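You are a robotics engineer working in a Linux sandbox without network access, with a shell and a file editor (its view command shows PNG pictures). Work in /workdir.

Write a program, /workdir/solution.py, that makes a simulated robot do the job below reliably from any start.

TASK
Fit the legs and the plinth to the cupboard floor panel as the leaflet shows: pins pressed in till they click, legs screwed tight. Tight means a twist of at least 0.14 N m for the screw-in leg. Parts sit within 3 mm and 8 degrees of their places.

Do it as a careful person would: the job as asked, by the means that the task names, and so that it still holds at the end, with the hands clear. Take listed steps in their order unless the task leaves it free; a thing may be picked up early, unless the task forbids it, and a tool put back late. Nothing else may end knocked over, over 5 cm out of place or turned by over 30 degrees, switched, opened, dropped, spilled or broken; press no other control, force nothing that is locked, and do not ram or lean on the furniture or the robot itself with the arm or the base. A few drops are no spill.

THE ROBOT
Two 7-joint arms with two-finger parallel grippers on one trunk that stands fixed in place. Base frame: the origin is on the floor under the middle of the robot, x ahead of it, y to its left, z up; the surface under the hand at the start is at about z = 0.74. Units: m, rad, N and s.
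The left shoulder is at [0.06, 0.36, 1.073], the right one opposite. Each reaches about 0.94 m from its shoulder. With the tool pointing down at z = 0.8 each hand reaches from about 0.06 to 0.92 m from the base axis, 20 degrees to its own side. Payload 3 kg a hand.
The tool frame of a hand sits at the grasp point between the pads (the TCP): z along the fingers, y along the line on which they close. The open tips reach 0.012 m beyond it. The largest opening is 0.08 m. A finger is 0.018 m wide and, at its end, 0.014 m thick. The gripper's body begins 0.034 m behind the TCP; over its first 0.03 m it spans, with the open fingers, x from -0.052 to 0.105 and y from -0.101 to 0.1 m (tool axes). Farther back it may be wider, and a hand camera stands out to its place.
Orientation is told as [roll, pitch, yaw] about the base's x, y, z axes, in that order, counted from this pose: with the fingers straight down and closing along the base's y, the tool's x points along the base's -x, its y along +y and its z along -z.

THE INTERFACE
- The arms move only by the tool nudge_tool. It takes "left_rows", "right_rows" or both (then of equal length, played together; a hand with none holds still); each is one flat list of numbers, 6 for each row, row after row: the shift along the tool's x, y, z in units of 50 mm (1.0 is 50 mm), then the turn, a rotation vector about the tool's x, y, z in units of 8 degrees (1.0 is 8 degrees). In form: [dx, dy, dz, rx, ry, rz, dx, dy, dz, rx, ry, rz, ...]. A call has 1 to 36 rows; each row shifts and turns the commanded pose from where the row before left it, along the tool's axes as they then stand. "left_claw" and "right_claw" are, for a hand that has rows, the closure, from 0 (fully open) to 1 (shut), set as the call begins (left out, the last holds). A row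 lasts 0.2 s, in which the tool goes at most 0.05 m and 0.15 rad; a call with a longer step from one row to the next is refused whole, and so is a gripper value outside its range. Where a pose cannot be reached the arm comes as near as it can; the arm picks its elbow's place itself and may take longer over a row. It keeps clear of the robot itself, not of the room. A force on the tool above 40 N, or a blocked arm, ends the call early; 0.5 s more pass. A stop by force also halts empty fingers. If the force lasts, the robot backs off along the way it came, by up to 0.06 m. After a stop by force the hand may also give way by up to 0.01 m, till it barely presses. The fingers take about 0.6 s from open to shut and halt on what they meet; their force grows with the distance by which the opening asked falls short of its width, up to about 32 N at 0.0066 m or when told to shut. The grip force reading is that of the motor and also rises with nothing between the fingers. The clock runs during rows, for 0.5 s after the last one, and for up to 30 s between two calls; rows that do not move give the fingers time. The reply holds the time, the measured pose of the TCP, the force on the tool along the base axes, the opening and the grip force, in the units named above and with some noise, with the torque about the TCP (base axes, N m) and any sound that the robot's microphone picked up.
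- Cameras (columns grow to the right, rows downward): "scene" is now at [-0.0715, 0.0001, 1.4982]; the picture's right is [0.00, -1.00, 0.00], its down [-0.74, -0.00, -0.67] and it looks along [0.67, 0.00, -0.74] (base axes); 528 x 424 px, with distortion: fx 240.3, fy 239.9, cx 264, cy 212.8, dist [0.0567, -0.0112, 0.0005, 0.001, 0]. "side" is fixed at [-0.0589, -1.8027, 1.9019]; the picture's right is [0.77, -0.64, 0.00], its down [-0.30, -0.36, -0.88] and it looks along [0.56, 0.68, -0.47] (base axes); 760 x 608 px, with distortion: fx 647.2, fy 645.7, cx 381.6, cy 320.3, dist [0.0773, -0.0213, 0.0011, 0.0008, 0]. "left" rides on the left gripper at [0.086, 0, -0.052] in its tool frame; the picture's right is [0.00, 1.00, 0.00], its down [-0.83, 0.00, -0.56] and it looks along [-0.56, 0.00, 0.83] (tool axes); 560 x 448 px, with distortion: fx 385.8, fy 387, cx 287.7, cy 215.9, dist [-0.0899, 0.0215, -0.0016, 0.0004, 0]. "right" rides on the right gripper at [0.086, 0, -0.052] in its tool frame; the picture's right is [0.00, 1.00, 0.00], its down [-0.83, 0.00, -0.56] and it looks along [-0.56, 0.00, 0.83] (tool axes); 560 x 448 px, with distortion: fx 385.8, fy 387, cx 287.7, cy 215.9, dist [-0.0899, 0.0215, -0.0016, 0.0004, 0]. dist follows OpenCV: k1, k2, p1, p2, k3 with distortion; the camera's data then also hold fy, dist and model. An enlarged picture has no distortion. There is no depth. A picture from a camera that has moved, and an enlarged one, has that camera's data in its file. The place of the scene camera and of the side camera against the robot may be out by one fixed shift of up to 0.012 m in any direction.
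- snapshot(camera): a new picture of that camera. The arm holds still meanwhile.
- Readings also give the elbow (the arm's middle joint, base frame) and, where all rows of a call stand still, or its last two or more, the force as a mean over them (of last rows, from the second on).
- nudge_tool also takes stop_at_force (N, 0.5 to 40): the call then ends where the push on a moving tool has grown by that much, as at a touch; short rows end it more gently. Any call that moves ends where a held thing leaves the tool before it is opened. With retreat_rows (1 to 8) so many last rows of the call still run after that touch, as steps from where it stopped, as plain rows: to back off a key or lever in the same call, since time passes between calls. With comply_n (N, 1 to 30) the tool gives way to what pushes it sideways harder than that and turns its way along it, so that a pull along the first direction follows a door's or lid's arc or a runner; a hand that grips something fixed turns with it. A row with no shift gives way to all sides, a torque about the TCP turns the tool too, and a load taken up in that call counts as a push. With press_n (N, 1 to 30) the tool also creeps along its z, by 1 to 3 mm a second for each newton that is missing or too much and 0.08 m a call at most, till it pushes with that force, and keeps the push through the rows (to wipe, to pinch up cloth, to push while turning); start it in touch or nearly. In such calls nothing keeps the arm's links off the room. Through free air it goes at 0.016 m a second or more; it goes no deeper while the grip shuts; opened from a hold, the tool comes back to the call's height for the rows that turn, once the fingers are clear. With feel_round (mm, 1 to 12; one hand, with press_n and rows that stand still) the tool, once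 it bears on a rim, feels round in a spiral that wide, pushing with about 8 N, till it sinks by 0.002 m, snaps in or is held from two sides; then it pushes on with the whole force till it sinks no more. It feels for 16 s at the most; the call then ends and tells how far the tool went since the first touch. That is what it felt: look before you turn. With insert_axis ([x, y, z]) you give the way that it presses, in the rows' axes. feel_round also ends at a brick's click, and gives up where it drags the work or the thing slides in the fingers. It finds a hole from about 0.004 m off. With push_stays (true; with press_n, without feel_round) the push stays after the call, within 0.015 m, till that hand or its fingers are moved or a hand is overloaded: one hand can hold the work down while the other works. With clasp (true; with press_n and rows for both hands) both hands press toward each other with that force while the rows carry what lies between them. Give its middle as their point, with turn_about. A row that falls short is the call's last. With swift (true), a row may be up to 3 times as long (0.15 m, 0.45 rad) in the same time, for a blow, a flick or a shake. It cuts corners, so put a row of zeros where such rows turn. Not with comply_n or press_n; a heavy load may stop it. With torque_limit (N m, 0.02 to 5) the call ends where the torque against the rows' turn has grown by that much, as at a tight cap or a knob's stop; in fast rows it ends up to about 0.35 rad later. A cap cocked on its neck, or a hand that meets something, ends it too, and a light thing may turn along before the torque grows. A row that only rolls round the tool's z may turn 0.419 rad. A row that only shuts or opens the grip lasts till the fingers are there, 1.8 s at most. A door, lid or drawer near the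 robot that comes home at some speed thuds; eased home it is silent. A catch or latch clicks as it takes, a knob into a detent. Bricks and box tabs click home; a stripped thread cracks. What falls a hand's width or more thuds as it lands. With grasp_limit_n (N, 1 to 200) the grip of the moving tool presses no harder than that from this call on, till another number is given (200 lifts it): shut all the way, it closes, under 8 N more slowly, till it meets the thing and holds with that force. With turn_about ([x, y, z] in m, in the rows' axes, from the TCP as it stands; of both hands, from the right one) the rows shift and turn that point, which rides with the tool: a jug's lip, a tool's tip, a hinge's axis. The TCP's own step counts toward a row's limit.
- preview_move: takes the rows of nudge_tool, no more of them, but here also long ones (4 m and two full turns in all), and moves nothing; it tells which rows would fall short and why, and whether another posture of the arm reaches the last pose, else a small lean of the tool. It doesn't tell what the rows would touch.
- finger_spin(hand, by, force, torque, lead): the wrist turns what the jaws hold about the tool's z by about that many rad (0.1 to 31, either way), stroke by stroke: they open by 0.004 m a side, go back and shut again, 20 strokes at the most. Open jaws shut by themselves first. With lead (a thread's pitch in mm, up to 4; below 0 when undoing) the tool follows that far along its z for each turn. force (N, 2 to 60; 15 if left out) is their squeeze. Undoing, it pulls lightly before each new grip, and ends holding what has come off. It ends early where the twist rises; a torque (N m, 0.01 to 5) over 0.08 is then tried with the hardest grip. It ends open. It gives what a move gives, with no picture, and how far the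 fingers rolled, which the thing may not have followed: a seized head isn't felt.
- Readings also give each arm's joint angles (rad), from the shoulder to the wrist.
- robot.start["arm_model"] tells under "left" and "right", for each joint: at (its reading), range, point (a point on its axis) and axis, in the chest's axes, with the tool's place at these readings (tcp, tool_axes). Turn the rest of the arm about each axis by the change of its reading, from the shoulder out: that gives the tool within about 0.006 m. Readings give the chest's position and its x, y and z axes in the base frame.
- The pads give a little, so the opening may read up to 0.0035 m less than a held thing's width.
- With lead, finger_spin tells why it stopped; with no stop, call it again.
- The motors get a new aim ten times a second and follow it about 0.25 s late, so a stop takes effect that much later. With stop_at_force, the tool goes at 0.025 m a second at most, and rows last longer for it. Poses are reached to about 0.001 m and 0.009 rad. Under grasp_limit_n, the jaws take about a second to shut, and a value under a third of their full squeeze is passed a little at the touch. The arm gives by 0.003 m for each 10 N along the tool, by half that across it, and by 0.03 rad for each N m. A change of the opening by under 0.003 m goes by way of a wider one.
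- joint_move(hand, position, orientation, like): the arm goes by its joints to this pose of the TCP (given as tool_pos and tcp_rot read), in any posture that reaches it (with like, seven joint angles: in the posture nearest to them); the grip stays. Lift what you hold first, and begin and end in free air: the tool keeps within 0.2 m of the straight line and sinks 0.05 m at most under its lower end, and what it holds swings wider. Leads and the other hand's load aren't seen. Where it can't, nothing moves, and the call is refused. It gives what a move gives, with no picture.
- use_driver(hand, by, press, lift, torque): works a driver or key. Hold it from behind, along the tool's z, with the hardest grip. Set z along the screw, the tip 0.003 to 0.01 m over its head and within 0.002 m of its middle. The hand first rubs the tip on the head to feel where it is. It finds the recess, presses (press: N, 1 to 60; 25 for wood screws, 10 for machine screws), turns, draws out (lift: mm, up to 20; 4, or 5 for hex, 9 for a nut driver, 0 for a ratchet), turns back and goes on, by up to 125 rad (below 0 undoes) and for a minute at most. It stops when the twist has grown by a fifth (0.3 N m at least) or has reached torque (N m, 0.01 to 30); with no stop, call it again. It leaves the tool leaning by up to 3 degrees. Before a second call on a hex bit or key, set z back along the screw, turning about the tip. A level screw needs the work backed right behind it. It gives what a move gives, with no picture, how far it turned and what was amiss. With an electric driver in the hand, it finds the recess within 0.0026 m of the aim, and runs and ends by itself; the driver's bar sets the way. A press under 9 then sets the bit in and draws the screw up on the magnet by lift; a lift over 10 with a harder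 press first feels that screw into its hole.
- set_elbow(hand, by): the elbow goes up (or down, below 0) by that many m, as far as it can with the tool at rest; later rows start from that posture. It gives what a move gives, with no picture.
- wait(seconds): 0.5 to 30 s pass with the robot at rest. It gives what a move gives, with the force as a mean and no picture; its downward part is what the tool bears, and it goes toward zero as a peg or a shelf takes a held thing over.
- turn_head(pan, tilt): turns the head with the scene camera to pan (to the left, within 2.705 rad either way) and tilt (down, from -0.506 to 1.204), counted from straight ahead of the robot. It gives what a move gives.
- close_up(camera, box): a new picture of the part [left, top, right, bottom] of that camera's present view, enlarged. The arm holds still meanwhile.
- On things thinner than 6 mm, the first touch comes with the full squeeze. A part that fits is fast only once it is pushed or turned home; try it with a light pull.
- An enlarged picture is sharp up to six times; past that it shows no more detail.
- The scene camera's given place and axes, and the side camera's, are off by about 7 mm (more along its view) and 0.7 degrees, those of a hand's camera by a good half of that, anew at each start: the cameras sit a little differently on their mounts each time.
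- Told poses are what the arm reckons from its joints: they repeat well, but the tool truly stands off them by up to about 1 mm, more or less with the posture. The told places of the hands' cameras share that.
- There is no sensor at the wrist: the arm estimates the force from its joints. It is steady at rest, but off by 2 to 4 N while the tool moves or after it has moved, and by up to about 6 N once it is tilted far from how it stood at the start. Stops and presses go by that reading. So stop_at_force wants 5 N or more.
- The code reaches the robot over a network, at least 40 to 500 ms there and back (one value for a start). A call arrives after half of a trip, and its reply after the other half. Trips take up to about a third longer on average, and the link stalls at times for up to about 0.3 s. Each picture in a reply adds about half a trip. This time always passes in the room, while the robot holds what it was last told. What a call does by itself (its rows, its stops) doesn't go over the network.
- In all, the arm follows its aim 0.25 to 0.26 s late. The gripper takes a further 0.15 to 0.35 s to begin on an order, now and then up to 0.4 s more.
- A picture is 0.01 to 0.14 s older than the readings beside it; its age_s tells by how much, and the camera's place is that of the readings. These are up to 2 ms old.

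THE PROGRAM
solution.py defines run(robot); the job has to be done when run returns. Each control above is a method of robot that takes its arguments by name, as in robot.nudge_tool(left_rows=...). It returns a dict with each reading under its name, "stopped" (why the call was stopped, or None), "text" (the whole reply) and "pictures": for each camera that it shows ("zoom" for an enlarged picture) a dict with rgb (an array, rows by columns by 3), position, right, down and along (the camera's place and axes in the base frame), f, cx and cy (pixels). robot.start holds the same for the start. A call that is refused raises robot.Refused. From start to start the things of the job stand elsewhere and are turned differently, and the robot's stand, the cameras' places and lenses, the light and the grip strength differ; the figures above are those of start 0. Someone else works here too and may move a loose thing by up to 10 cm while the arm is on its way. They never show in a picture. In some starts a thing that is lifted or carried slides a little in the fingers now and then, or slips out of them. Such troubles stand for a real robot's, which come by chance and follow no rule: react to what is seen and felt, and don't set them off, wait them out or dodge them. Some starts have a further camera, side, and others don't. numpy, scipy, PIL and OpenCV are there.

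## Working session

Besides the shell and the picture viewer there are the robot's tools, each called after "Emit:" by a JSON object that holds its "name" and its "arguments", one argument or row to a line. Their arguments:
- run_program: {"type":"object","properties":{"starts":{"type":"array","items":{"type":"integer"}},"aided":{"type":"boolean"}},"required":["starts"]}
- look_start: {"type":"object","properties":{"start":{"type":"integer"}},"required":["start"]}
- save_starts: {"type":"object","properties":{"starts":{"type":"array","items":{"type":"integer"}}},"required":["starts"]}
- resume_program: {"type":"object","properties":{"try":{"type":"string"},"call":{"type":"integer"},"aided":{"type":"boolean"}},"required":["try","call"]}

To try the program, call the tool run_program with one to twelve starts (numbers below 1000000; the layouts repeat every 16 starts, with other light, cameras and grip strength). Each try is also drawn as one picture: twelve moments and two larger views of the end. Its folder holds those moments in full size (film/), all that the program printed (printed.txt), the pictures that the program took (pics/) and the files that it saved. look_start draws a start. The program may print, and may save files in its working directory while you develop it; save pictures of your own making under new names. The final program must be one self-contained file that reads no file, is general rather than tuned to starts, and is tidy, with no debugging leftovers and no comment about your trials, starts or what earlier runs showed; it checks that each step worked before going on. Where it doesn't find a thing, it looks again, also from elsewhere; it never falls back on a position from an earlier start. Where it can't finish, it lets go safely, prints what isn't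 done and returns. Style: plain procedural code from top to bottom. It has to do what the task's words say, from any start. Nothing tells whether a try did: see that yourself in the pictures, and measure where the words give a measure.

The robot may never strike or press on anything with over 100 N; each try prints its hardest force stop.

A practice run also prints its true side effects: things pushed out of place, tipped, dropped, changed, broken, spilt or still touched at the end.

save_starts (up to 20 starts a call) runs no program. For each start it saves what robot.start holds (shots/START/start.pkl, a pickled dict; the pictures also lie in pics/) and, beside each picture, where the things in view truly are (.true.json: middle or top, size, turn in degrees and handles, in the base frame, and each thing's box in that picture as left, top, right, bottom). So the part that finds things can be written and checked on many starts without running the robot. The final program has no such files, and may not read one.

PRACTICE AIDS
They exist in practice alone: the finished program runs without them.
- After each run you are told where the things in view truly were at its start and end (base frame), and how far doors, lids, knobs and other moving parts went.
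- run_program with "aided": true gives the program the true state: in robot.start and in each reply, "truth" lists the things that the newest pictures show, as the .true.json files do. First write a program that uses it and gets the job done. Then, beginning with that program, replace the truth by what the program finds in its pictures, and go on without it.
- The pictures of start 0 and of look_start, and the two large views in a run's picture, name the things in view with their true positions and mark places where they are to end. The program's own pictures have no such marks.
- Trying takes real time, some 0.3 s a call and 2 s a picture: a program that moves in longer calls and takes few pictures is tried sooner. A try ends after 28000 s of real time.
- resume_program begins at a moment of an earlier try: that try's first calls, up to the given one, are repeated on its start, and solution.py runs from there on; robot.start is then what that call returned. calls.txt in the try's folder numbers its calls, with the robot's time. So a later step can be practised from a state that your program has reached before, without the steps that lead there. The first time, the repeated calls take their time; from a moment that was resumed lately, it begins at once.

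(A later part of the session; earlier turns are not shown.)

```bash
cd /workdir; ls; wc -l src/*.py; cat build.sh; ls dev runs
```

```text
build.sh
dev
pics
runs
shots
solution.py
src
start0
v
   82 src/a_head.py
  137 src/b_shape.py
  146 src/c_arm.py
  103 src/d_edge.py
   94 src/e_parts.py
   74 src/f_view.py
  254 src/g_find.py
   64 src/h_room.py
  125 src/i_move.py
   97 src/j_survey.py
  316 src/k_plan.py
  350 src/l_hand.py
 1842 total
#!/bin/sh
cd /workdir; if [ "$1" = final ]; then cat src/*.py > solution.py; else cat src/*.py dev/trace.py > solution.py; fi; python -m pyflakes solution.py 2>/dev/null; python -c "import ast;ast.parse(open('solution.py').read())"; wc -l solution.py
dev:
base0.py
cal0.py
cal15.pkl
cals.pkl
cals2.pkl
common.py
dbg2.py
dbg_plan.py
ed.py
lay.py
lg.sh
ls_things.py
m_col.py
m_hand.py
m_leaf.py
m_plinth.py
m_plinth2.py
m_racks.py
m_stands.py
meas.py
meas2.py
mont.py
ortho.py
plinths.pkl
resume.txt
sh.py
showlog.py
showsurvey.py
survey.py
survey2.py
t_cal.py
t_cal2.py
t_det.py
t_ik.py
t_mask.py
t_plan.py
t_refit.py
t_views.py
t_x.py
trace.py
truths.pkl
w
x1.py
x2.py
x3.py
x_base.py
y1.py
y_base.py
z1.py

runs:
002_start15
003_start15
004_start15
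005_start15
006_start15
007_start15
008_start0
008_start5
009_start1
009_start10
009_start11
009_start12
009_start13
009_start2
009_start3
009_start4
009_start6
009_start7
009_start8
009_start9
010_start3
011_start16
011_start17
011_start18
011_start19
011_start20
011_start21
011_start22
011_start23
012_start24
012_start25
012_start26
012_start27
012_start28
012_start29
012_start30
012_start31
013_start18
013_start24
014_start18
015_start18
016_start16
016_start24
017_start16
017_start24
```

```bash
cd /workdir; cat src/k_plan.py
```

```text
# ---------------------------------------------------------------- grasps, and the choice of the next move

AZIMUTHS = np.arange(36) * 10 * DEG
SLACK = 7 * MM
STANDOFF = 45 * MM
MIRROR = np.array([1, -1, 1])


def back(by):
    return pose([0, 0, -by])


def holds(kind, tool, width):
    """Whether both pads, and nothing else of the hand, meet the part, and the hand can get there."""
    skin = carry(inverse(tool), kind.skin)
    skin = skin[np.linalg.norm(skin, axis=1) < 0.12]
    pinched = skin[(abs(skin[:, 0]) < 8 * MM) & (abs(skin[:, 2] - 1.5 * MM) < 8.5 * MM), 1]
    if len(pinched) < 4 or min(pinched.max(), -pinched.min()) < width / 2 - 1.2 * MM:
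        return False
    skin = skin[::3]
    return shape_gap(hand_shape(width), skin).min() > -0.8 * MM and \
        shape_gap(hand_shape(width + SLACK), np.vstack([skin + UP * k * 8 * MM for k in range(4)])).min() > 1.5 * MM


def make_grasps(kind, grips):
    """A table of grasps, in rows of 36 azimuths, as poses of the tool in the part's frame.

    A grip names a point and a width (mm), tilts about the closing line (degrees), insets (mm, the first is the best),
    a cost, and up to which tilt the part can be fitted from it; None if it serves to pass the part to the other hand.
    The plinth may also be tipped as the fingers close.
    """
    rows = []
    for point, width, tilts, insets, cost, fitting in grips:
        for tilt in tilts:
            for rank, inset in enumerate(insets):
                tools = [pose(np.array(point) * MM) @ turn(2, a) @ turn(1, tilt * DEG) @ DOWNWARD @ back(inset * MM)
                         for a in AZIMUTHS]
                valid = np.resize([holds(kind, T, width * MM) for T in (tools[:1] if kind.round else tools)], 36)
                askew = min(abs(tilt) % 90, -abs(tilt) % 90) / (45 if kind is PLINTH else 20)
                unseen = 0.3 * (np.cos(AZIMUTHS - np.pi * (kind is SOCKET)) < 0.3) * (kind in (SOCKET, CLIP))
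                for tip in (0, -8, 8, -15, 15) if kind is PLINTH else (0,):
                    edge = pose([-16 * MM * (tip < 0), 0, 0])
                    costs = np.where(valid, cost + askew + 0.5 * rank + unseen + abs(tip) / 5, np.inf)
                    rows += [(T, edge @ turn(1, tip * DEG) @ inverse(edge) @ T, width * MM,
                              width * MM + SLACK + abs(tip) * 3.6 * MM, c, fitting is not None and abs(tilt) <= fitting,
                              fitting is None and not 0 < tilt < 120)
                             for T, c in zip(tools, costs) if valid.any()]
    names = ("tool", "approach", "width", "opening", "cost", "fits", "passes")
    return Record(**{name: np.array(column) for name, column in zip(names, zip(*rows))})


def grasp_tables():
    around, near, across = range(-165, 181, 15), range(-45, 46, 15), (-105, -90, -75, 75, 90, 105)
    below = range(120, 241, 30)
    return {kind.name: make_grasps(kind, grips) for kind, grips in (
        (SOCKET, [((0, 0, 26), 38, range(-90, 91, 15), (2, 7), 0, 30),
                  ((0, 0, 2), 55.6, below, (4,), 1, None), ((0, 0, -3), 55.6, across, (2,), 1, None)]),
        (PIN, [((0, 0, 8), 13.9, around, (5.5, 8, 10, 11.5), 0, 30), ((0, 0, -11), 7.6, around, (6.5, 8.5), 0.3, None)]
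         + [((0, 0, z), 13.9, across, (7, 9), 0.5, -1) for z in (3, -1, -4)]),
        (CLIP, [((0, 0, 6.6), 47.4, near, (7.5, 10, 12.5), 0, 30), ((-36, 0, 6.6), 17.8, near, (7.5, 10, 12.5), 1, 30),
                ((-11.4, 0, 6.6), 69.2, near, (7.5, 10, 12.5), 1.5, -1)]),
        (LEG, [((0, 0, 61.3), 54.6, range(-90, 91, 15), (0.7, 5), 0, 0), ((0, 0, 22), 31.8, across, (2,), 0.5, None),
               ((0, 0, -11), 21, below, (2,), 1, None)]),
        (PLINTH, [((-8, 0, 89), 16, range(-40, 41, 10), (0,), 0, 40)]))}


def make_room(world, without):
    """Height maps for planning, with a bit for the owner of each cell: first all that is fixed, then each loose part."""
    others = [t for t in world.things if t is not without]
    loose, bare = [t for t in others if not t.fitted], Record(ground=np.full_like(world.ground, TABLE))
    fixed = heights_with(world, [t for t in others if t.fitted])
    layers = np.array([widened(fixed, CELL)] + [widened(heights_with(bare, [t]), 2 * CELL) for t in loose])
    heights = layers.max(axis=0)
    return Record(loose=loose, fixed=fixed, heights=heights, roomy=widened(heights, 3 * CELL),
                  owner=(1 << layers.argmax(axis=0)).astype(np.int32))


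def crowding(room, points):
    """For each cloud of points: a cost for its closeness to other things, and the bits of the loose parts in its way."""
    index, level = cells(points), points[..., 2] - 1.2 * MM
    met = np.bitwise_or.reduce(room.owner.take(index) * (room.heights.take(index) > level), axis=1)
    cost = (room.roomy.take(index) > level).any(axis=1) + 5 * (met & 1)
    return np.where((room.fixed.take(index) > level).any(axis=1), np.inf, cost), met >> 1


def hand_points(tools, openings):
    """The hand's surface at many poses, and a little way back from them."""
    tools = tools.astype(np.float32)
    parts = [(FINGER_CLOUD, 0.5), (FINGER_CLOUD * MIRROR, -0.5), (BODY_CLOUD, 0)]
    points = np.hstack([cloud.astype(np.float32) @ tools[:, :3, :3].transpose(0, 2, 1)
                        + (tools[:, :3, 3] + side * openings[:, None].astype(np.float32) * tools[:, :3, 1])[:, None]
                        for cloud, side in parts])
    return np.hstack([points, points[:, ::3] - np.float32(STANDOFF) * tools[:, None, :3, 2]])


def pose_costs(world, room, tools, openings, wanted):
    """For each arm, what it costs to stand at each of the wanted tool poses; and the loose parts in the way."""
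    costs, blockers = np.full((2, len(tools)), np.inf), np.zeros(len(tools), np.int32)
    lean = np.arccos(np.clip(-tools[:, 2, 2], -1, 1))
    chosen = np.flatnonzero(wanted & (lean < 62 * DEG))
    if len(chosen):
        cost, blockers[chosen] = crowding(room, hand_points(tools[chosen], openings[chosen]))
        chosen, cost = chosen[cost < np.inf], cost[cost < np.inf]
    for k, arm in enumerate(world.arms if len(chosen) else []):
        across = (2 * k - 1) * carry(arm.bench, tools[chosen, :3, 3])[:, 1]
        ease = ease_of(arm, tools[chosen])
        costs[k, chosen] = np.where((ease > 0) & (across < 0.27), cost + 0.7 * lean[chosen]
                                    + 4 * np.maximum(0.25 - ease, 0) + 3 * np.maximum(across + 0.1, 0), np.inf)
    return costs, blockers


def named(room, bits):
    return [t for k, t in enumerate(room.loose) if bits >> k & 1]


def clearing_cost(room, bits):
    return sum((7 if t.kind is PLINTH else 5) * (bits >> k & 1) for k, t in enumerate(room.loose))


def misgivings(world, tools):
    """A cost for tool poses that are like one at which a grasp or a fit has failed."""
    return sum(3.0 * (np.linalg.norm(tools[:, :3, 3] - T[:3, 3], axis=1) < 20 * MM)
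               * (np.minimum(tools[:, :3, 2] @ T[:3, 2], abs(tools[:, :3, 1] @ T[:3, 1])) > np.cos(22 * DEG))
               for T in world.failed)


def goal_costs(world, room, kind, goal):
    """For each arm and grasp: the cost of fitting the part, the parts in the way, and the turn of a round part."""
    grasps = world.grasps[kind.name]
    costs, blockers = pose_costs(world, room, goal @ grasps.tool, grasps.width + SLACK, grasps.fits & (grasps.cost < np.inf))
    blockers = blockers | crowding(room, carry(goal, kind.skin[::3])[None])[1]
    if kind.thread:
        blockers[:] = np.bitwise_or.reduce(blockers)
    eyes = (goal @ grasps.tool @ world.arms[0].lens)[:, None, :3, 3]
    sight = goal[:3, 3] + np.linspace(0.15, 0.5, 8)[:, None] * (eyes - goal[:3, 3])
    unseen = (room.fixed.take(cells(sight)) > sight[..., 2]).any(axis=1) * (kind is PIN)
    costs = costs + clearing_cost(room, blockers) + 2.5 * unseen + misgivings(world, goal @ grasps.tool)
    used = np.tile(np.arange(len(blockers)), (2, 1))
    if kind.round:
        used = (costs.reshape(2, -1, 36).argmin(axis=2) + used[:, ::36]).repeat(36, axis=1)
    turns = (used - np.arange(len(blockers))) * 10 * DEG
    return Record(goal=goal, cost=np.take_along_axis(costs, used, axis=1), blockers=blockers[used], turn=turns)


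def headroom(blocked):
    """The heights that parked parts must stay under: within the work area, and clear of the hand on blocked routes."""
    depths = np.where(footprint(WORK_AREA), np.float32(-1), np.float32(1))
    for route in blocked:
        points = carry(route.tools[0], hand_cloud(0.08)), carry(route.tools[1], hand_cloud(0.08))
        np.maximum.at(depths.reshape(-1), cells(np.vstack(points)), -np.vstack(points)[:, 2])
    return -widened(depths, 18 * MM)


def parkings(world, room, thing, attitude, blocked):
    """Poses in which the part would rest in that attitude on a level spot, out of the way; the best first."""
    kind, level = thing.kind, np.where(HOLLOW | footprint(CLUTTER), np.float32(-1), world.ground)
    skin = carry(attitude, kind.skin - kind.middle * [1, 1, 0])
    foot = skin[(skin[:, 2] < skin[:, 2].min() + 1 * MM) & (np.linalg.norm(skin[:, :2], axis=1) < 70 * MM)]
    spots = np.stack(np.meshgrid(np.arange(-160, 250, 20), np.arange(-340, 330, 20), 0), -1).reshape(-1, 3) * MM
    spots[:, 2] = level.take(cells(spots)) - skin[:, 2].min()
    poses = np.tile([turn(2, yaw) for yaw in AZIMUTHS[::3]], (len(spots), 1, 1))
    poses[:, :3, 3] = spots.repeat(12, axis=0)
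    skin, foot, flip = skin[::len(skin) // 150 + 1], foot[::len(foot) // 30 + 1], [[1], [1], [-1], [1]]
    poses = poses[(poses[:, 2, 3] > -0.1) & (sunk(widened(-level, 8 * MM), poses * flip, foot) < 1.5 * MM)]
    poses = poses[(sunk(widened(room.heights, 8 * MM), poses, skin) < 0.5 * MM) & (sunk(-headroom(blocked), poses * flip, skin) < 0)]
    points = skin[::4] @ poses[:, :3, :3].transpose(0, 2, 1) + poses[:, None, :3, 3]
    berth = np.where(points[..., 2].max(axis=1) > 48 * MM, 115 * MM, 50 * MM)

    def intrusion(place):
        return np.maximum(1 - np.linalg.norm(points[..., :2] - place[:2], axis=2).min(axis=1) / berth, 0)

    sacred = [np.array(at) * MM for at in SOCKET_HOLES + PIN_HOLES] + [centre_of(route.thing) for route in blocked]
    cost = (2 * np.linalg.norm(poses[:, :3, 3] - centre_of(thing), axis=1) + 30 * sum(intrusion(p) for p in sacred)
            + sum(4 * intrusion(centre_of(t)) + 2 * (np.linalg.norm(poses[:, :2, 3] - centre_of(t)[:2], axis=1) < 80 * MM)
                  for t in room.loose)
            + 2 * (kind is not PLINTH) * (solid_gap(SOCKET_RACK, poses[:, :3, 3] * [1, 1, 0] - 10 * MM * UP) < 0)
            + 20 * np.maximum(carry(world.arms[0].bench, poses[:, :3, 3])[:, 0] - 0.73, 0))
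    order = np.argsort(cost)
    best = np.r_[order[:240], order[240:1800:7]]
    return Record(poses=poses[best] @ attitude @ pose(-kind.middle * [1, 1, 0]), cost=cost[best])


def spot_costs(world, room, spots, tool, width):
    """For each arm and spot, what it costs to hold the part there with that grasp."""
    count = len(spots.poses)
    costs, blockers = pose_costs(world, room, spots.poses @ tool, np.full(count, width + SLACK), np.ones(count, bool))
    return np.where(blockers, np.inf, costs)


def best_parking(world, room, spots, k, tool, width):
    """The cost and the pose of the best of the spots for that arm with that grasp."""
    costs = spots.cost + spot_costs(world, room, spots, tool, width)[k]
    return (costs.min(), spots.poses[costs.argmin()]) if (costs < np.inf).any() else (np.inf, None)


def hands_apart(first, first_width, second, second_width):
    """Whether one hand can take over from the other: the second comes in, shuts, and the first backs off."""
    between = [inverse(first @ back(a * MM)) @ second @ back(b * MM) for a, b in ((0, 0), (0, 12), (0, 35), (12, 0), (35, 0))]
    cloud = np.vstack([hand_cloud(second_width + 2 * SLACK), finger_cloud(second_width)])
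    return all(min(shape_gap(hand_shape(first_width + slack), carry(T, cloud)).min() for slack in (0, 2 * SLACK)) > 2.4 * MM
               for T in between)


def meeting_pose(world, room, left, right):
    """Where in the air the part is handed over, given the left and the right hand's grasps; or None."""
    across, down = unit(right[:3, 2] - left[:3, 2]), right[:3, 2] + left[:3, 2] + 0.01 * left[:3, 0]
    ahead = unit(np.cross(down, across))
    ways = [(height + 0.08 * (abs(roll) + abs(swing)), pose([-0.03, 0, height]) @ turn(0, swing) @ turn(1, roll)
             @ pose(axes=[ahead, across, np.cross(ahead, across)])) for height in (0.08, 0.13, 0.2)
            for roll in AZIMUTHS[::3] - np.pi for swing in (0, 0.4, -0.4)]
    poses = np.array([T for _, T in sorted(ways, key=lambda w: w[0])])
    good = np.ones(len(poses), bool)
    for arm, grasp in zip(world.arms, (left, right)):
        for tools in (poses @ grasp, poses @ grasp @ back(0.1)):
            good &= (ease_of(arm, tools) > 0.15) & (sunk(room.roomy, tools, hand_cloud(0.08)) < -15 * MM)
    return poses[good.argmax()] if good.any() else None


def cheapest(costs, count, per_row):
    """Arms and grasps with the lowest costs, no more than so many from one row of the table."""
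    chosen = []
    for k, n in zip(*np.unravel_index(np.argsort(costs, axis=None), costs.shape)):
        if costs[k, n] == np.inf or len(chosen) == count:
            break
        if sum(k == j and n // 36 == m // 36 for j, m in chosen) < per_row:
            chosen.append((k, n))
    return chosen


def settled(thing):
    """The part's pose for planning: a round part's frame is turned so that its y axis is level."""
    T = upright(thing.pose) if thing.pose[2, 2] > np.cos(2.5 * DEG) else thing.pose
    return T @ turn(2, np.arctan2(T[2, 1], T[2, 0]) if T[2, 2] < 0.9999 else -heading(T)) if thing.kind.round else T


def routes(world, thing, goals, blocked, limit):
    """Ways, cheaper than the limit, that take the part to one of the goals or onto a spot from which it is easier."""
    kind, grasps, room, start = thing.kind, world.grasps[thing.kind.name], make_room(world, thing), settled(thing)
    picks, in_way = pose_costs(world, room, start @ grasps.approach, grasps.opening, grasps.cost < np.inf)
    picks = picks + grasps.cost + clearing_cost(room, in_way) + misgivings(world, start @ grasps.approach)
    ends, found = [goal_costs(world, room, kind, goal) for goal in goals], []

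    def offer(cost, k, n, target, goal=None, bits=0, meeting=None, second=None):
        if cost < np.inf:
            tools = start @ grasps.approach[n], target @ grasps.tool[n if second is None else second]
            found.append(Record(cost=cost, thing=thing, start=start, arm=world.arms[k], grasp=n, target=target, goal=goal,
                                meeting=meeting, second=second, tools=tools, blockers=named(room, in_way[n] | bits)))

    def worth(cost):
        return cost < min([limit] + [r.cost for r in found])

    # Straight to a goal.
    for end in ends:
        for k, n in cheapest(picks + end.cost, 1, 1):
            offer(picks[k, n] + end.cost[k, n], k, n, end.goal @ turn(2, end.turn[k, n]), end.goal, end.blockers[k, n])
    rest_of_way = min([end.cost.min() for end in ends], default=0)
    again = 4 * thing.moves + rest_of_way
    if not worth(picks.min() + 3 + rest_of_way):
        return found

    # Onto a spot, standing.
    standing = parkings(world, room, thing, np.eye(4), blocked)
    steep = -grasps.tool[:, 2, 2] > np.cos(62 * DEG)
    for k, n in cheapest(np.where(steep, picks + grasps.tool[:, 2, 2], np.inf), 6, 1):
        if worth(picks[k, n] + 3 + again):
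            cost, spot = best_parking(world, room, standing, k, grasps.tool[n], grasps.width[n])
            offer(picks[k, n] + 3 + again + cost, k, n, spot)
    if start[2, 2] > 0.7 or kind in (CLIP, PLINTH):
        return found

    # By way of the other hand.
    for k, n in cheapest(np.where(grasps.passes, picks, np.inf), 6, 2):
        fitting = np.min([end.cost[1 - k] for end in ends], axis=0) if ends else np.where(grasps.fits, 0, np.inf)
        for _, m in cheapest((grasps.cost + fitting)[None], 110, 36)[::2] if worth(picks[k, n] + 4 + rest_of_way) else []:
            if hands_apart(grasps.tool[n], grasps.width[n], grasps.tool[m], grasps.width[m]):
                meeting = meeting_pose(world, room, *(grasps.tool[[n, m]][::1 - 2 * k]))
                end = min(ends, key=lambda e: e.cost[1 - k, m], default=None)
                if meeting is not None and end:
                    offer(picks[k, n] + 4 + grasps.cost[m] + end.cost[1 - k, m], k, n, end.goal @ turn(2, end.turn[1 - k, m]),
                          end.goal, end.blockers[1 - k, m], meeting, m)
                elif meeting is not None:
                    cost, spot = best_parking(world, room, standing, 1 - k, grasps.tool[m], grasps.width[m])
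                    offer(picks[k, n] + 4 + grasps.cost[m] + cost, k, n, spot, None, 0, meeting, m)
                break

    # Onto a spot, lying as it does, where there is room for a grasp from which it can be passed.
    if worth(picks.min() + 9 + again):
        lying = parkings(world, room, thing, pose(axes=start[:3, :3]), blocked)
        m = np.where(grasps.passes, grasps.cost + 5 * (start @ grasps.tool)[:, 2, 2], np.inf).argmin()
        lying.cost += np.minimum(spot_costs(world, room, lying, grasps.tool[m] @ back(2 * MM), grasps.width[m]).min(axis=0), 9)
        for k, n in cheapest(picks, 4, 1):
            cost, spot = best_parking(world, room, lying, k, grasps.tool[n], grasps.width[n])
            offer(picks[k, n] + 9 + again + cost, k, n, spot)
    return found


def next_route(world, things, goals, blocked=()):
    """The cheapest move for one of these parts, or else the move that takes something out of its way."""
    best = None
    for thing in sorted(things, key=lambda t: -t.pose[2, 2]):
        best = min(routes(world, thing, goals, blocked, best.cost if best else np.inf) + [best] * bool(best),
                   key=lambda r: r.cost, default=None)
    if best and best.blockers:
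        blocked = list(blocked) + [best]
        return next_route(world, [t for t in best.blockers if all(t is not r.thing for r in blocked)], [], blocked)
    return best


KINDS = (SOCKET, PIN, CLIP, LEG, PLINTH)
GOALS = [(SOCKET, [pose([x * MM, y * MM, 0]) @ turn(2, np.pi * (x > 0)) for x, y in SOCKET_HOLES]),
         (PIN, [pose([x * MM, y * MM, 4.3 * MM]) for x, y in PIN_HOLES]),
         (CLIP, [pose([x * MM, y * MM, 4.4 * MM]) for x, y in SOCKET_HOLES if x < 0]),
         (LEG, [pose([x * MM, y * MM, 33 * MM]) for x, y in SOCKET_HOLES]),
         (PLINTH, [pose([-111.3 * MM, 0, 0])])]
```

```bash
cd /workdir; cat src/l_hand.py
```

```text
# ---------------------------------------------------------------- taking, passing and putting down

def other_arm(world, arm):
    return world.arms[arm is world.arms[0]]


def close_view(arm, kind, T):
    return picture(arm, carry(T, kind.middle), 2 * kind.radius + 30 * MM)


def keep_hold(world, arm):
    """If the part has left the fingers, it has to be looked for below the hand."""
    if arm.opening < arm.width - 4 * MM:
        thing, arm.held = arm.held, None
        forget(world, thing, tool_of(arm)[:3, 3])
        raise Setback("a %s has slipped out of the %s hand" % (thing.kind.name, arm.hand))


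def measure_grip(world, arm, more_views=()):
    """See how the part sits in the fingers; it may have slid along the pads or turned between them."""
    thing = arm.held
    views = [close_view(arm, thing.kind, thing.pose)] + list(more_views)
    keep_hold(world, arm)
    tool = tool_of(arm)
    best, grade = refit(world, thing, thing.pose, views, tool, (0.7, 0.7, 0.7, 0.3, 1, 1), (2.5, 1.5, 1, 0.7))
    slides = [(0, 0, 0), (0, 6, 0), (5, 0, 0), (-5, 0, 0), (0, 0, 15), (0, 0, -15)][:1 if grade > 0.7 else 6]
    fits = [refit(world, thing, tool @ pose([x * MM, 0, z * MM]) @ turn(1, tilt * DEG) @ arm.grip, views, tool,
                  (5, 0.7, 5, 0.5, 10, 5), (8, 6, 4, 2.5, 1.5, 1, 0.7)) for x, z, tilt in slides]
    best, grade = max([(best, grade + 0.07)] + fits, key=lambda fit: fit[1])
    if grade > 0.45:
        thing.pose, arm.grip = best, inverse(tool) @ best
    return grade > 0.45


def check_grip(world, arm, more_views=()):
    if not measure_grip(world, arm, more_views):
        raise Setback("the %s isn't seen properly in the %s hand" % (arm.held.kind.name, arm.hand))


def close_in(world, arm, thing, T, n):
    """From the standoff, go in with grasp number n and shut the fingers on the part."""
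    grasps = world.grasps[thing.kind.name]
    target = T @ grasps.approach[n]
    settle(arm, target @ back(STANDOFF))
    for short, step in ((8 * MM, 0.01), (0, 0.005)):
        move(arm, [target @ back(short)], step, stop_at_force=9)
        if pose_gap(tool_of(arm), target @ back(short))[0] > 2.5 * MM:
            break
    else:
        stay(arm, opening=0)
        if -3.5 * MM < arm.opening - grasps.width[n] < 2 * MM:
            offset = pose_step(inverse(tool_of(arm)) @ target) * [1, 0, 1, 0, 1, 1]
            arm.held, arm.width, arm.grip = thing, arm.opening, step_pose(offset) @ inverse(grasps.tool[n])
            return
        stay(arm, opening=grasps.opening[n])
    world.failed.append(target)
    move(arm, [target @ back(STANDOFF)], 0.015)
    raise Setback("the %s hand got no hold of a %s" % (arm.hand, thing.kind.name))


def pick_up(world, route):
    arm, thing, n, T = route.arm, route.thing, route.grasp, route.start
    kind, grasps = thing.kind, world.grasps[thing.kind.name]
    standoff = grasps.approach[n] @ back(STANDOFF)
    travel(world, arm, shifted(T @ standoff, 0.07 * UP), grasps.opening[n])
    views = [picture(arm)]
    review(world, views)
    if world.trails:
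        raise Setback("something has been moved")
    T = confirm(world, thing, T, views)
    glide(arm, [T @ standoff], 0.02)
    thing.origin = T = confirm(world, thing, T, views + [close_view(arm, kind, T)])
    try:
        close_in(world, arm, thing, T, n)
    except Setback:
        forget(world, thing)
        raise
    here = aim_of(arm)
    out = UP if T[2, 2] > 0.995 or kind is PLINTH else -here[:3, 2]
    reply = move(arm, [shifted(here, 32 * MM * out)], 0.008, stop_at_force=16)
    keep_hold(world, arm)
    if reply["stopped"]:
        world.failed.append(here)
        move(arm, [here], 0.008, stop_at_force=10)
        let_go(arm)
        forget(world, thing)
        raise Setback("a %s doesn't come free" % kind.name)
    glide(arm, [shifted(here, 32 * MM * out + 30 * MM * UP)], 0.02)
    check_grip(world, arm)


def let_go(arm, slack=SLACK):
    """Open the fingers a little and draw them back."""
    arm.held = None
    stay(arm, 2, min(arm.width + slack + 1 * MM, 0.08))
    glide(arm, [aim_of(arm) @ back(STANDOFF)], 0.012)


def hand_over(world, route):
    """Pass the part to the other hand, which takes it in a better way."""
    giver, taker, thing = route.arm, other_arm(world, route.arm), route.thing
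    grasps, m = world.grasps[thing.kind.name], route.second
    travel(world, giver, route.meeting @ inverse(giver.grip))
    check_grip(world, giver)
    T, views = thing.pose, []
    travel(world, taker, T @ grasps.tool[m] @ back(0.1), grasps.width[m] + 2 * SLACK)
    for distance in (0.08, STANDOFF):
        glide(taker, [T @ grasps.tool[m] @ back(distance)], 0.02)
        views.append(close_view(taker, thing.kind, T))
        T, grade = refit(world, thing, T, views, T, (2, 2, 2, 1.5, 1.5, 1.5))
    stay(giver)
    keep_hold(world, giver)
    if grade < 0.45:
        raise Setback("the %s hand doesn't see the %s that it is to take" % (taker.hand, thing.kind.name))
    close_in(world, taker, thing, T, m)
    let_go(giver, 2 * SLACK)
    glide(giver, [aim_of(giver) @ back(0.055)], 0.03)
    rest(world, giver)
    check_grip(world, taker)
    return taker


def unload(arm, idle):
    """Ease off till the hand barely presses; idle is the force that is read in free air."""
    for _ in range(3):
        if arm.force[2] - idle[2] > 4:
            move(arm, [shifted(aim_of(arm), (arm.force[2] - idle[2] - 2) / 1.9 * MM * UP)])


def set_down(world, arm, spot):
    thing = arm.held
    travel(world, arm, shifted(spot, 16 * MM * UP) @ inverse(arm.grip))
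    deeper = 2.5 * MM if measure_grip(world, arm) else 10 * MM
    settle(arm, shifted(spot, 8 * MM * UP) @ inverse(arm.grip))
    idle = arm.force
    move(arm, [shifted(spot, -deeper * UP) @ inverse(arm.grip)], 0.003, stop_at_force=5)
    unload(arm, idle)
    keep_hold(world, arm)
    thing.moves += 1
    let_go(arm)
    confirm(world, thing, spot, [close_view(arm, thing.kind, spot)])


def lay_aside(world, arm):
    """Put the held part down on a free spot: standing if the grip allows it, else as it lay."""
    room = make_room(world, arm.held)
    for attitude in (np.eye(4), pose(axes=arm.held.origin[:3, :3])):
        spots = parkings(world, room, arm.held, attitude, ())
        spot = best_parking(world, room, spots, HANDS.index(arm.hand), inverse(arm.grip), arm.width)[1]
        if spot is not None:
            return set_down(world, arm, spot)
    set_down(world, arm, arm.held.origin)


# ---------------------------------------------------------------- fitting the parts

TIGHT = 0.25


def seated(kind, T, goal):
    distance, angle = mismatch(kind, T, goal)
    return distance < 2.5 * MM and angle < 6 * DEG


def socket_under(world, place, views):
    """The socket at a place, with its pose brought up to date; till it is pinned it may have been turned."""
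    socket = min((t for t in world.things if t.kind is SOCKET and t.fitted), key=lambda t: pose_gap(t.pose, place)[0])
    fits = [refit(world, socket, socket.pose @ turn(2, twist * DEG), views, socket.pose, (1, 1, 0.5, 0.3, 0.3, 2))
            for twist in (0, 9, -9, 18, -18, 27, -27)]
    T, grade = max([(fits[0][0], fits[0][1] + 0.04)] + fits[1:], key=lambda fit: fit[1])
    if grade > 0.5:
        socket.pose = T
    if not seated(SOCKET, socket.pose, socket.goal):
        socket.fitted = False
        raise Setback("a socket has turned out of its place")
    return socket


def line_up(world, arm, target):
    """Hold the part over its place and look at both. Gives the target as its mouth lies, and as its seat lies."""
    kind, helper = arm.held.kind, other_arm(world, arm)
    above = shifted(target, (kind.entry + min(0.8 * kind.radius, 40 * MM)) * UP)
    travel(world, arm, above @ inverse(arm.grip))
    if kind is PLINTH:
        end = carry(above, [0, 0.1 if helper.hand == "left" else -0.1, 0.03])
        check_grip(world, arm, look(world, [helper], end, 0.28, np.sign(end[1]) * -70 * DEG, 48 * DEG))
    else:
        check_grip(world, arm)
    if kind in (SOCKET, PLINTH):
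        return target, target
    socket = socket_under(world, target, [picture(arm, target[:3, 3], 0.12)])
    off = (socket.pose[:3, 3] - socket.goal[:3, 3]) * [1, 1, 0]
    mouth = shifted(socket.goal, off) @ turn(2, heading(socket.pose) - heading(socket.goal)) @ inverse(socket.goal) @ target
    return mouth, shifted(mouth, target[:3, 3] + off - mouth[:3, 3])


def rise(arm, target):
    """How high the held part is over its seat."""
    return arm.held.pose[2, 3] - target[2, 3]


def press(arm, force, **options):
    """Push straight down with that force; gives the reply's text."""
    down = [float(x) for x in tool_of(arm)[:3, :3].T @ -UP]
    return stay(arm, 3, press_n=force, insert_axis=down, **options)["text"]


def insert(world, arm, target):
    """Lower the part into its place, feeling for the hole if it bears on the rim. Gives "clicked", "in" or None."""
    kind = arm.held.kind
    mouth, target = line_up(world, arm, target)
    settle(arm, shifted(mouth, (kind.entry + 5 * MM) * UP) @ inverse(arm.grip))
    idle, seat, entered = arm.force, shifted(target, kind.thread * UP), (kind.entry - 2 * MM) * UP
    stops = [shifted(mouth, entered), shifted(target, entered), shifted(seat, -3 * MM * UP)]
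    heard = move(arm, [T @ inverse(arm.grip) for T in stops], 0.004, stop_at_force=7)["text"]
    height = np.inf
    while 5.5 * MM < rise(arm, seat) < height - 3 * MM and "snap" not in heard:
        height = rise(arm, seat)
        heard += press(arm, 14, feel_round=2.5)
        keep_hold(world, arm)
    if rise(arm, seat) < 5.5 * MM and "snap" not in heard:
        heard += press(arm, kind.push)
    unload(arm, idle)
    keep_hold(world, arm)
    if kind is PIN and "snap" not in heard:
        measure_grip(world, arm)
    if "snap" in heard or rise(arm, seat) < 2.3 * MM:
        return "clicked" if "snap" in heard else "in"
    move(arm, [shifted(aim_of(arm), (kind.entry + 8 * MM - rise(arm, target)) * UP)], 0.008, stop_at_force=20)


def screw_tight(world, arm, target):
    """Turn the leg till the twist has risen and the leg is seen to sit down on its socket."""
    leg, arm.held = arm.held, None
    for _ in range(4):
        grasp = pose(carry(leg.pose, [0, 0, 62 * MM]), swung(tool_of(arm), UP, -UP)[:3, :3])
        distance, angle = pose_gap(grasp, tool_of(arm))
        if angle > 1.5 * DEG or distance > 1.5 * MM:
            stay(arm, opening=0.07)
            settle(arm, grasp)
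        reply = take_readings(arm, arm.robot.finger_spin(hand=arm.hand, by=31, force=20, torque=TIGHT, lead=4))
        arm.aim, views = arm.tool, [close_view(arm, LEG, leg.pose)]
        fits = [refit(world, leg, shifted(target, z * MM * UP), views, target, (0.7, 0.7, 3, 0.5, 0.5, 5)) for z in (0, 4, 8, 12)]
        leg.pose, grade = max(fits, key=lambda fit: fit[1])
        if grade < 0.35:
            return False
        if "torque asked for" in reply["text"] and seated(LEG, leg.pose, target):
            return True
    return False


def fit(world, arm, route):
    """Put the held part into its place and see that it sits there."""
    thing, target, outcome = route.thing, route.target, None
    for _ in range(3):
        outcome = outcome or insert(world, arm, target)
    if not outcome:
        world.failed.append(target @ inverse(arm.grip))
        raise Setback("a %s doesn't go into its place" % thing.kind.name)
    thing.goal = route.goal
    thing.fitted = screw_tight(world, arm, target) if thing.kind is LEG else outcome == "clicked"
    let_go(arm, 2 * SLACK if thing.kind is LEG else SLACK)
    if thing.fitted:
        thing.pose = target
        return
    views = [close_view(arm, thing.kind, target)]
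    glide(arm, [shifted(aim_of(arm), 0.06 * UP)])
    T = confirm(world, thing, thing.pose if thing.kind is LEG else target, views + [picture(arm)])
    if thing.kind is LEG:
        print("Not done: a leg is in its socket but didn't come tight")
    elif not seated(thing.kind, T, route.goal):
        raise Setback("a %s doesn't sit right" % thing.kind.name)
    thing.fitted = True


# ---------------------------------------------------------------- the job

def open_goals(world, goals):
    return [goal for goal in goals if not any(t.fitted and t.goal is goal for t in world.things)]


def recover(world):
    """After a setback: empty the hands with care, and look for what has gone astray."""
    for arm in sorted(world.arms, key=lambda a: a.held is not None):
        take_readings(arm, world.robot.wait(seconds=0.5))
        if arm.held:
            keep_hold(world, arm)
            lay_aside(world, arm)
        elif not arm.resting:
            arm.aim = arm.tool
            glide(arm, [aim_of(arm) @ back(STANDOFF)], 0.02)
    search(world)


def advance(world, kind, goals):
    """One move toward the step of the leaflet that is due."""
    route = next_route(world, [t for t in world.things if t.kind is kind and not t.fitted], goals)
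    if route is None:
        return False
    pick_up(world, route)
    arm = route.arm if route.meeting is None else hand_over(world, route)
    if route.goal is None:
        set_down(world, arm, route.target)
    else:
        fit(world, arm, route)
    return True


def set_up(robot):
    """Find the panel, the true places of the cameras, and the parts."""
    world = Record(robot=robot, arms=[make_arm(robot, hand) for hand in HANDS], things=[], trails=[], failed=[],
                   ground=fixed_heights(0.255), grasps=grasp_tables())
    find_bench(world)
    views = survey(world)
    for arm in world.arms:
        if calibrate(arm, [v for v in views if v.arm is arm]) < 0.45:
            raise Setback("the panel's edges aren't seen clearly")
    world.ground = fixed_heights(table_edge(views))
    take_stock(world, views)
    return world


def assemble(world):
    setbacks, surveys = 0, 0
    for _ in range(80):
        due = [(kind, open_goals(world, goals)) for kind, goals in GOALS if open_goals(world, goals)]
        if not due or setbacks > 5:
            break
        try:
            if setbacks:
                recover(world)
            if not advance(world, *due[0]):
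                surveys += 1
                if surveys > 2:
                    break
                world.things = [t for t in world.things if t.fitted]
                take_stock(world, survey(world, surveys * 40 * DEG))
            setbacks = 0
        except Setback as setback:
            print("Setback:", setback)
            setbacks += 1
    for arm in world.arms:
        rest(world, arm)
    for kind, goals in GOALS:
        if open_goals(world, goals):
            print("Not done: %d x %s" % (len(open_goals(world, goals)), kind.name))


def run(robot):
    assemble(set_up(robot))
```

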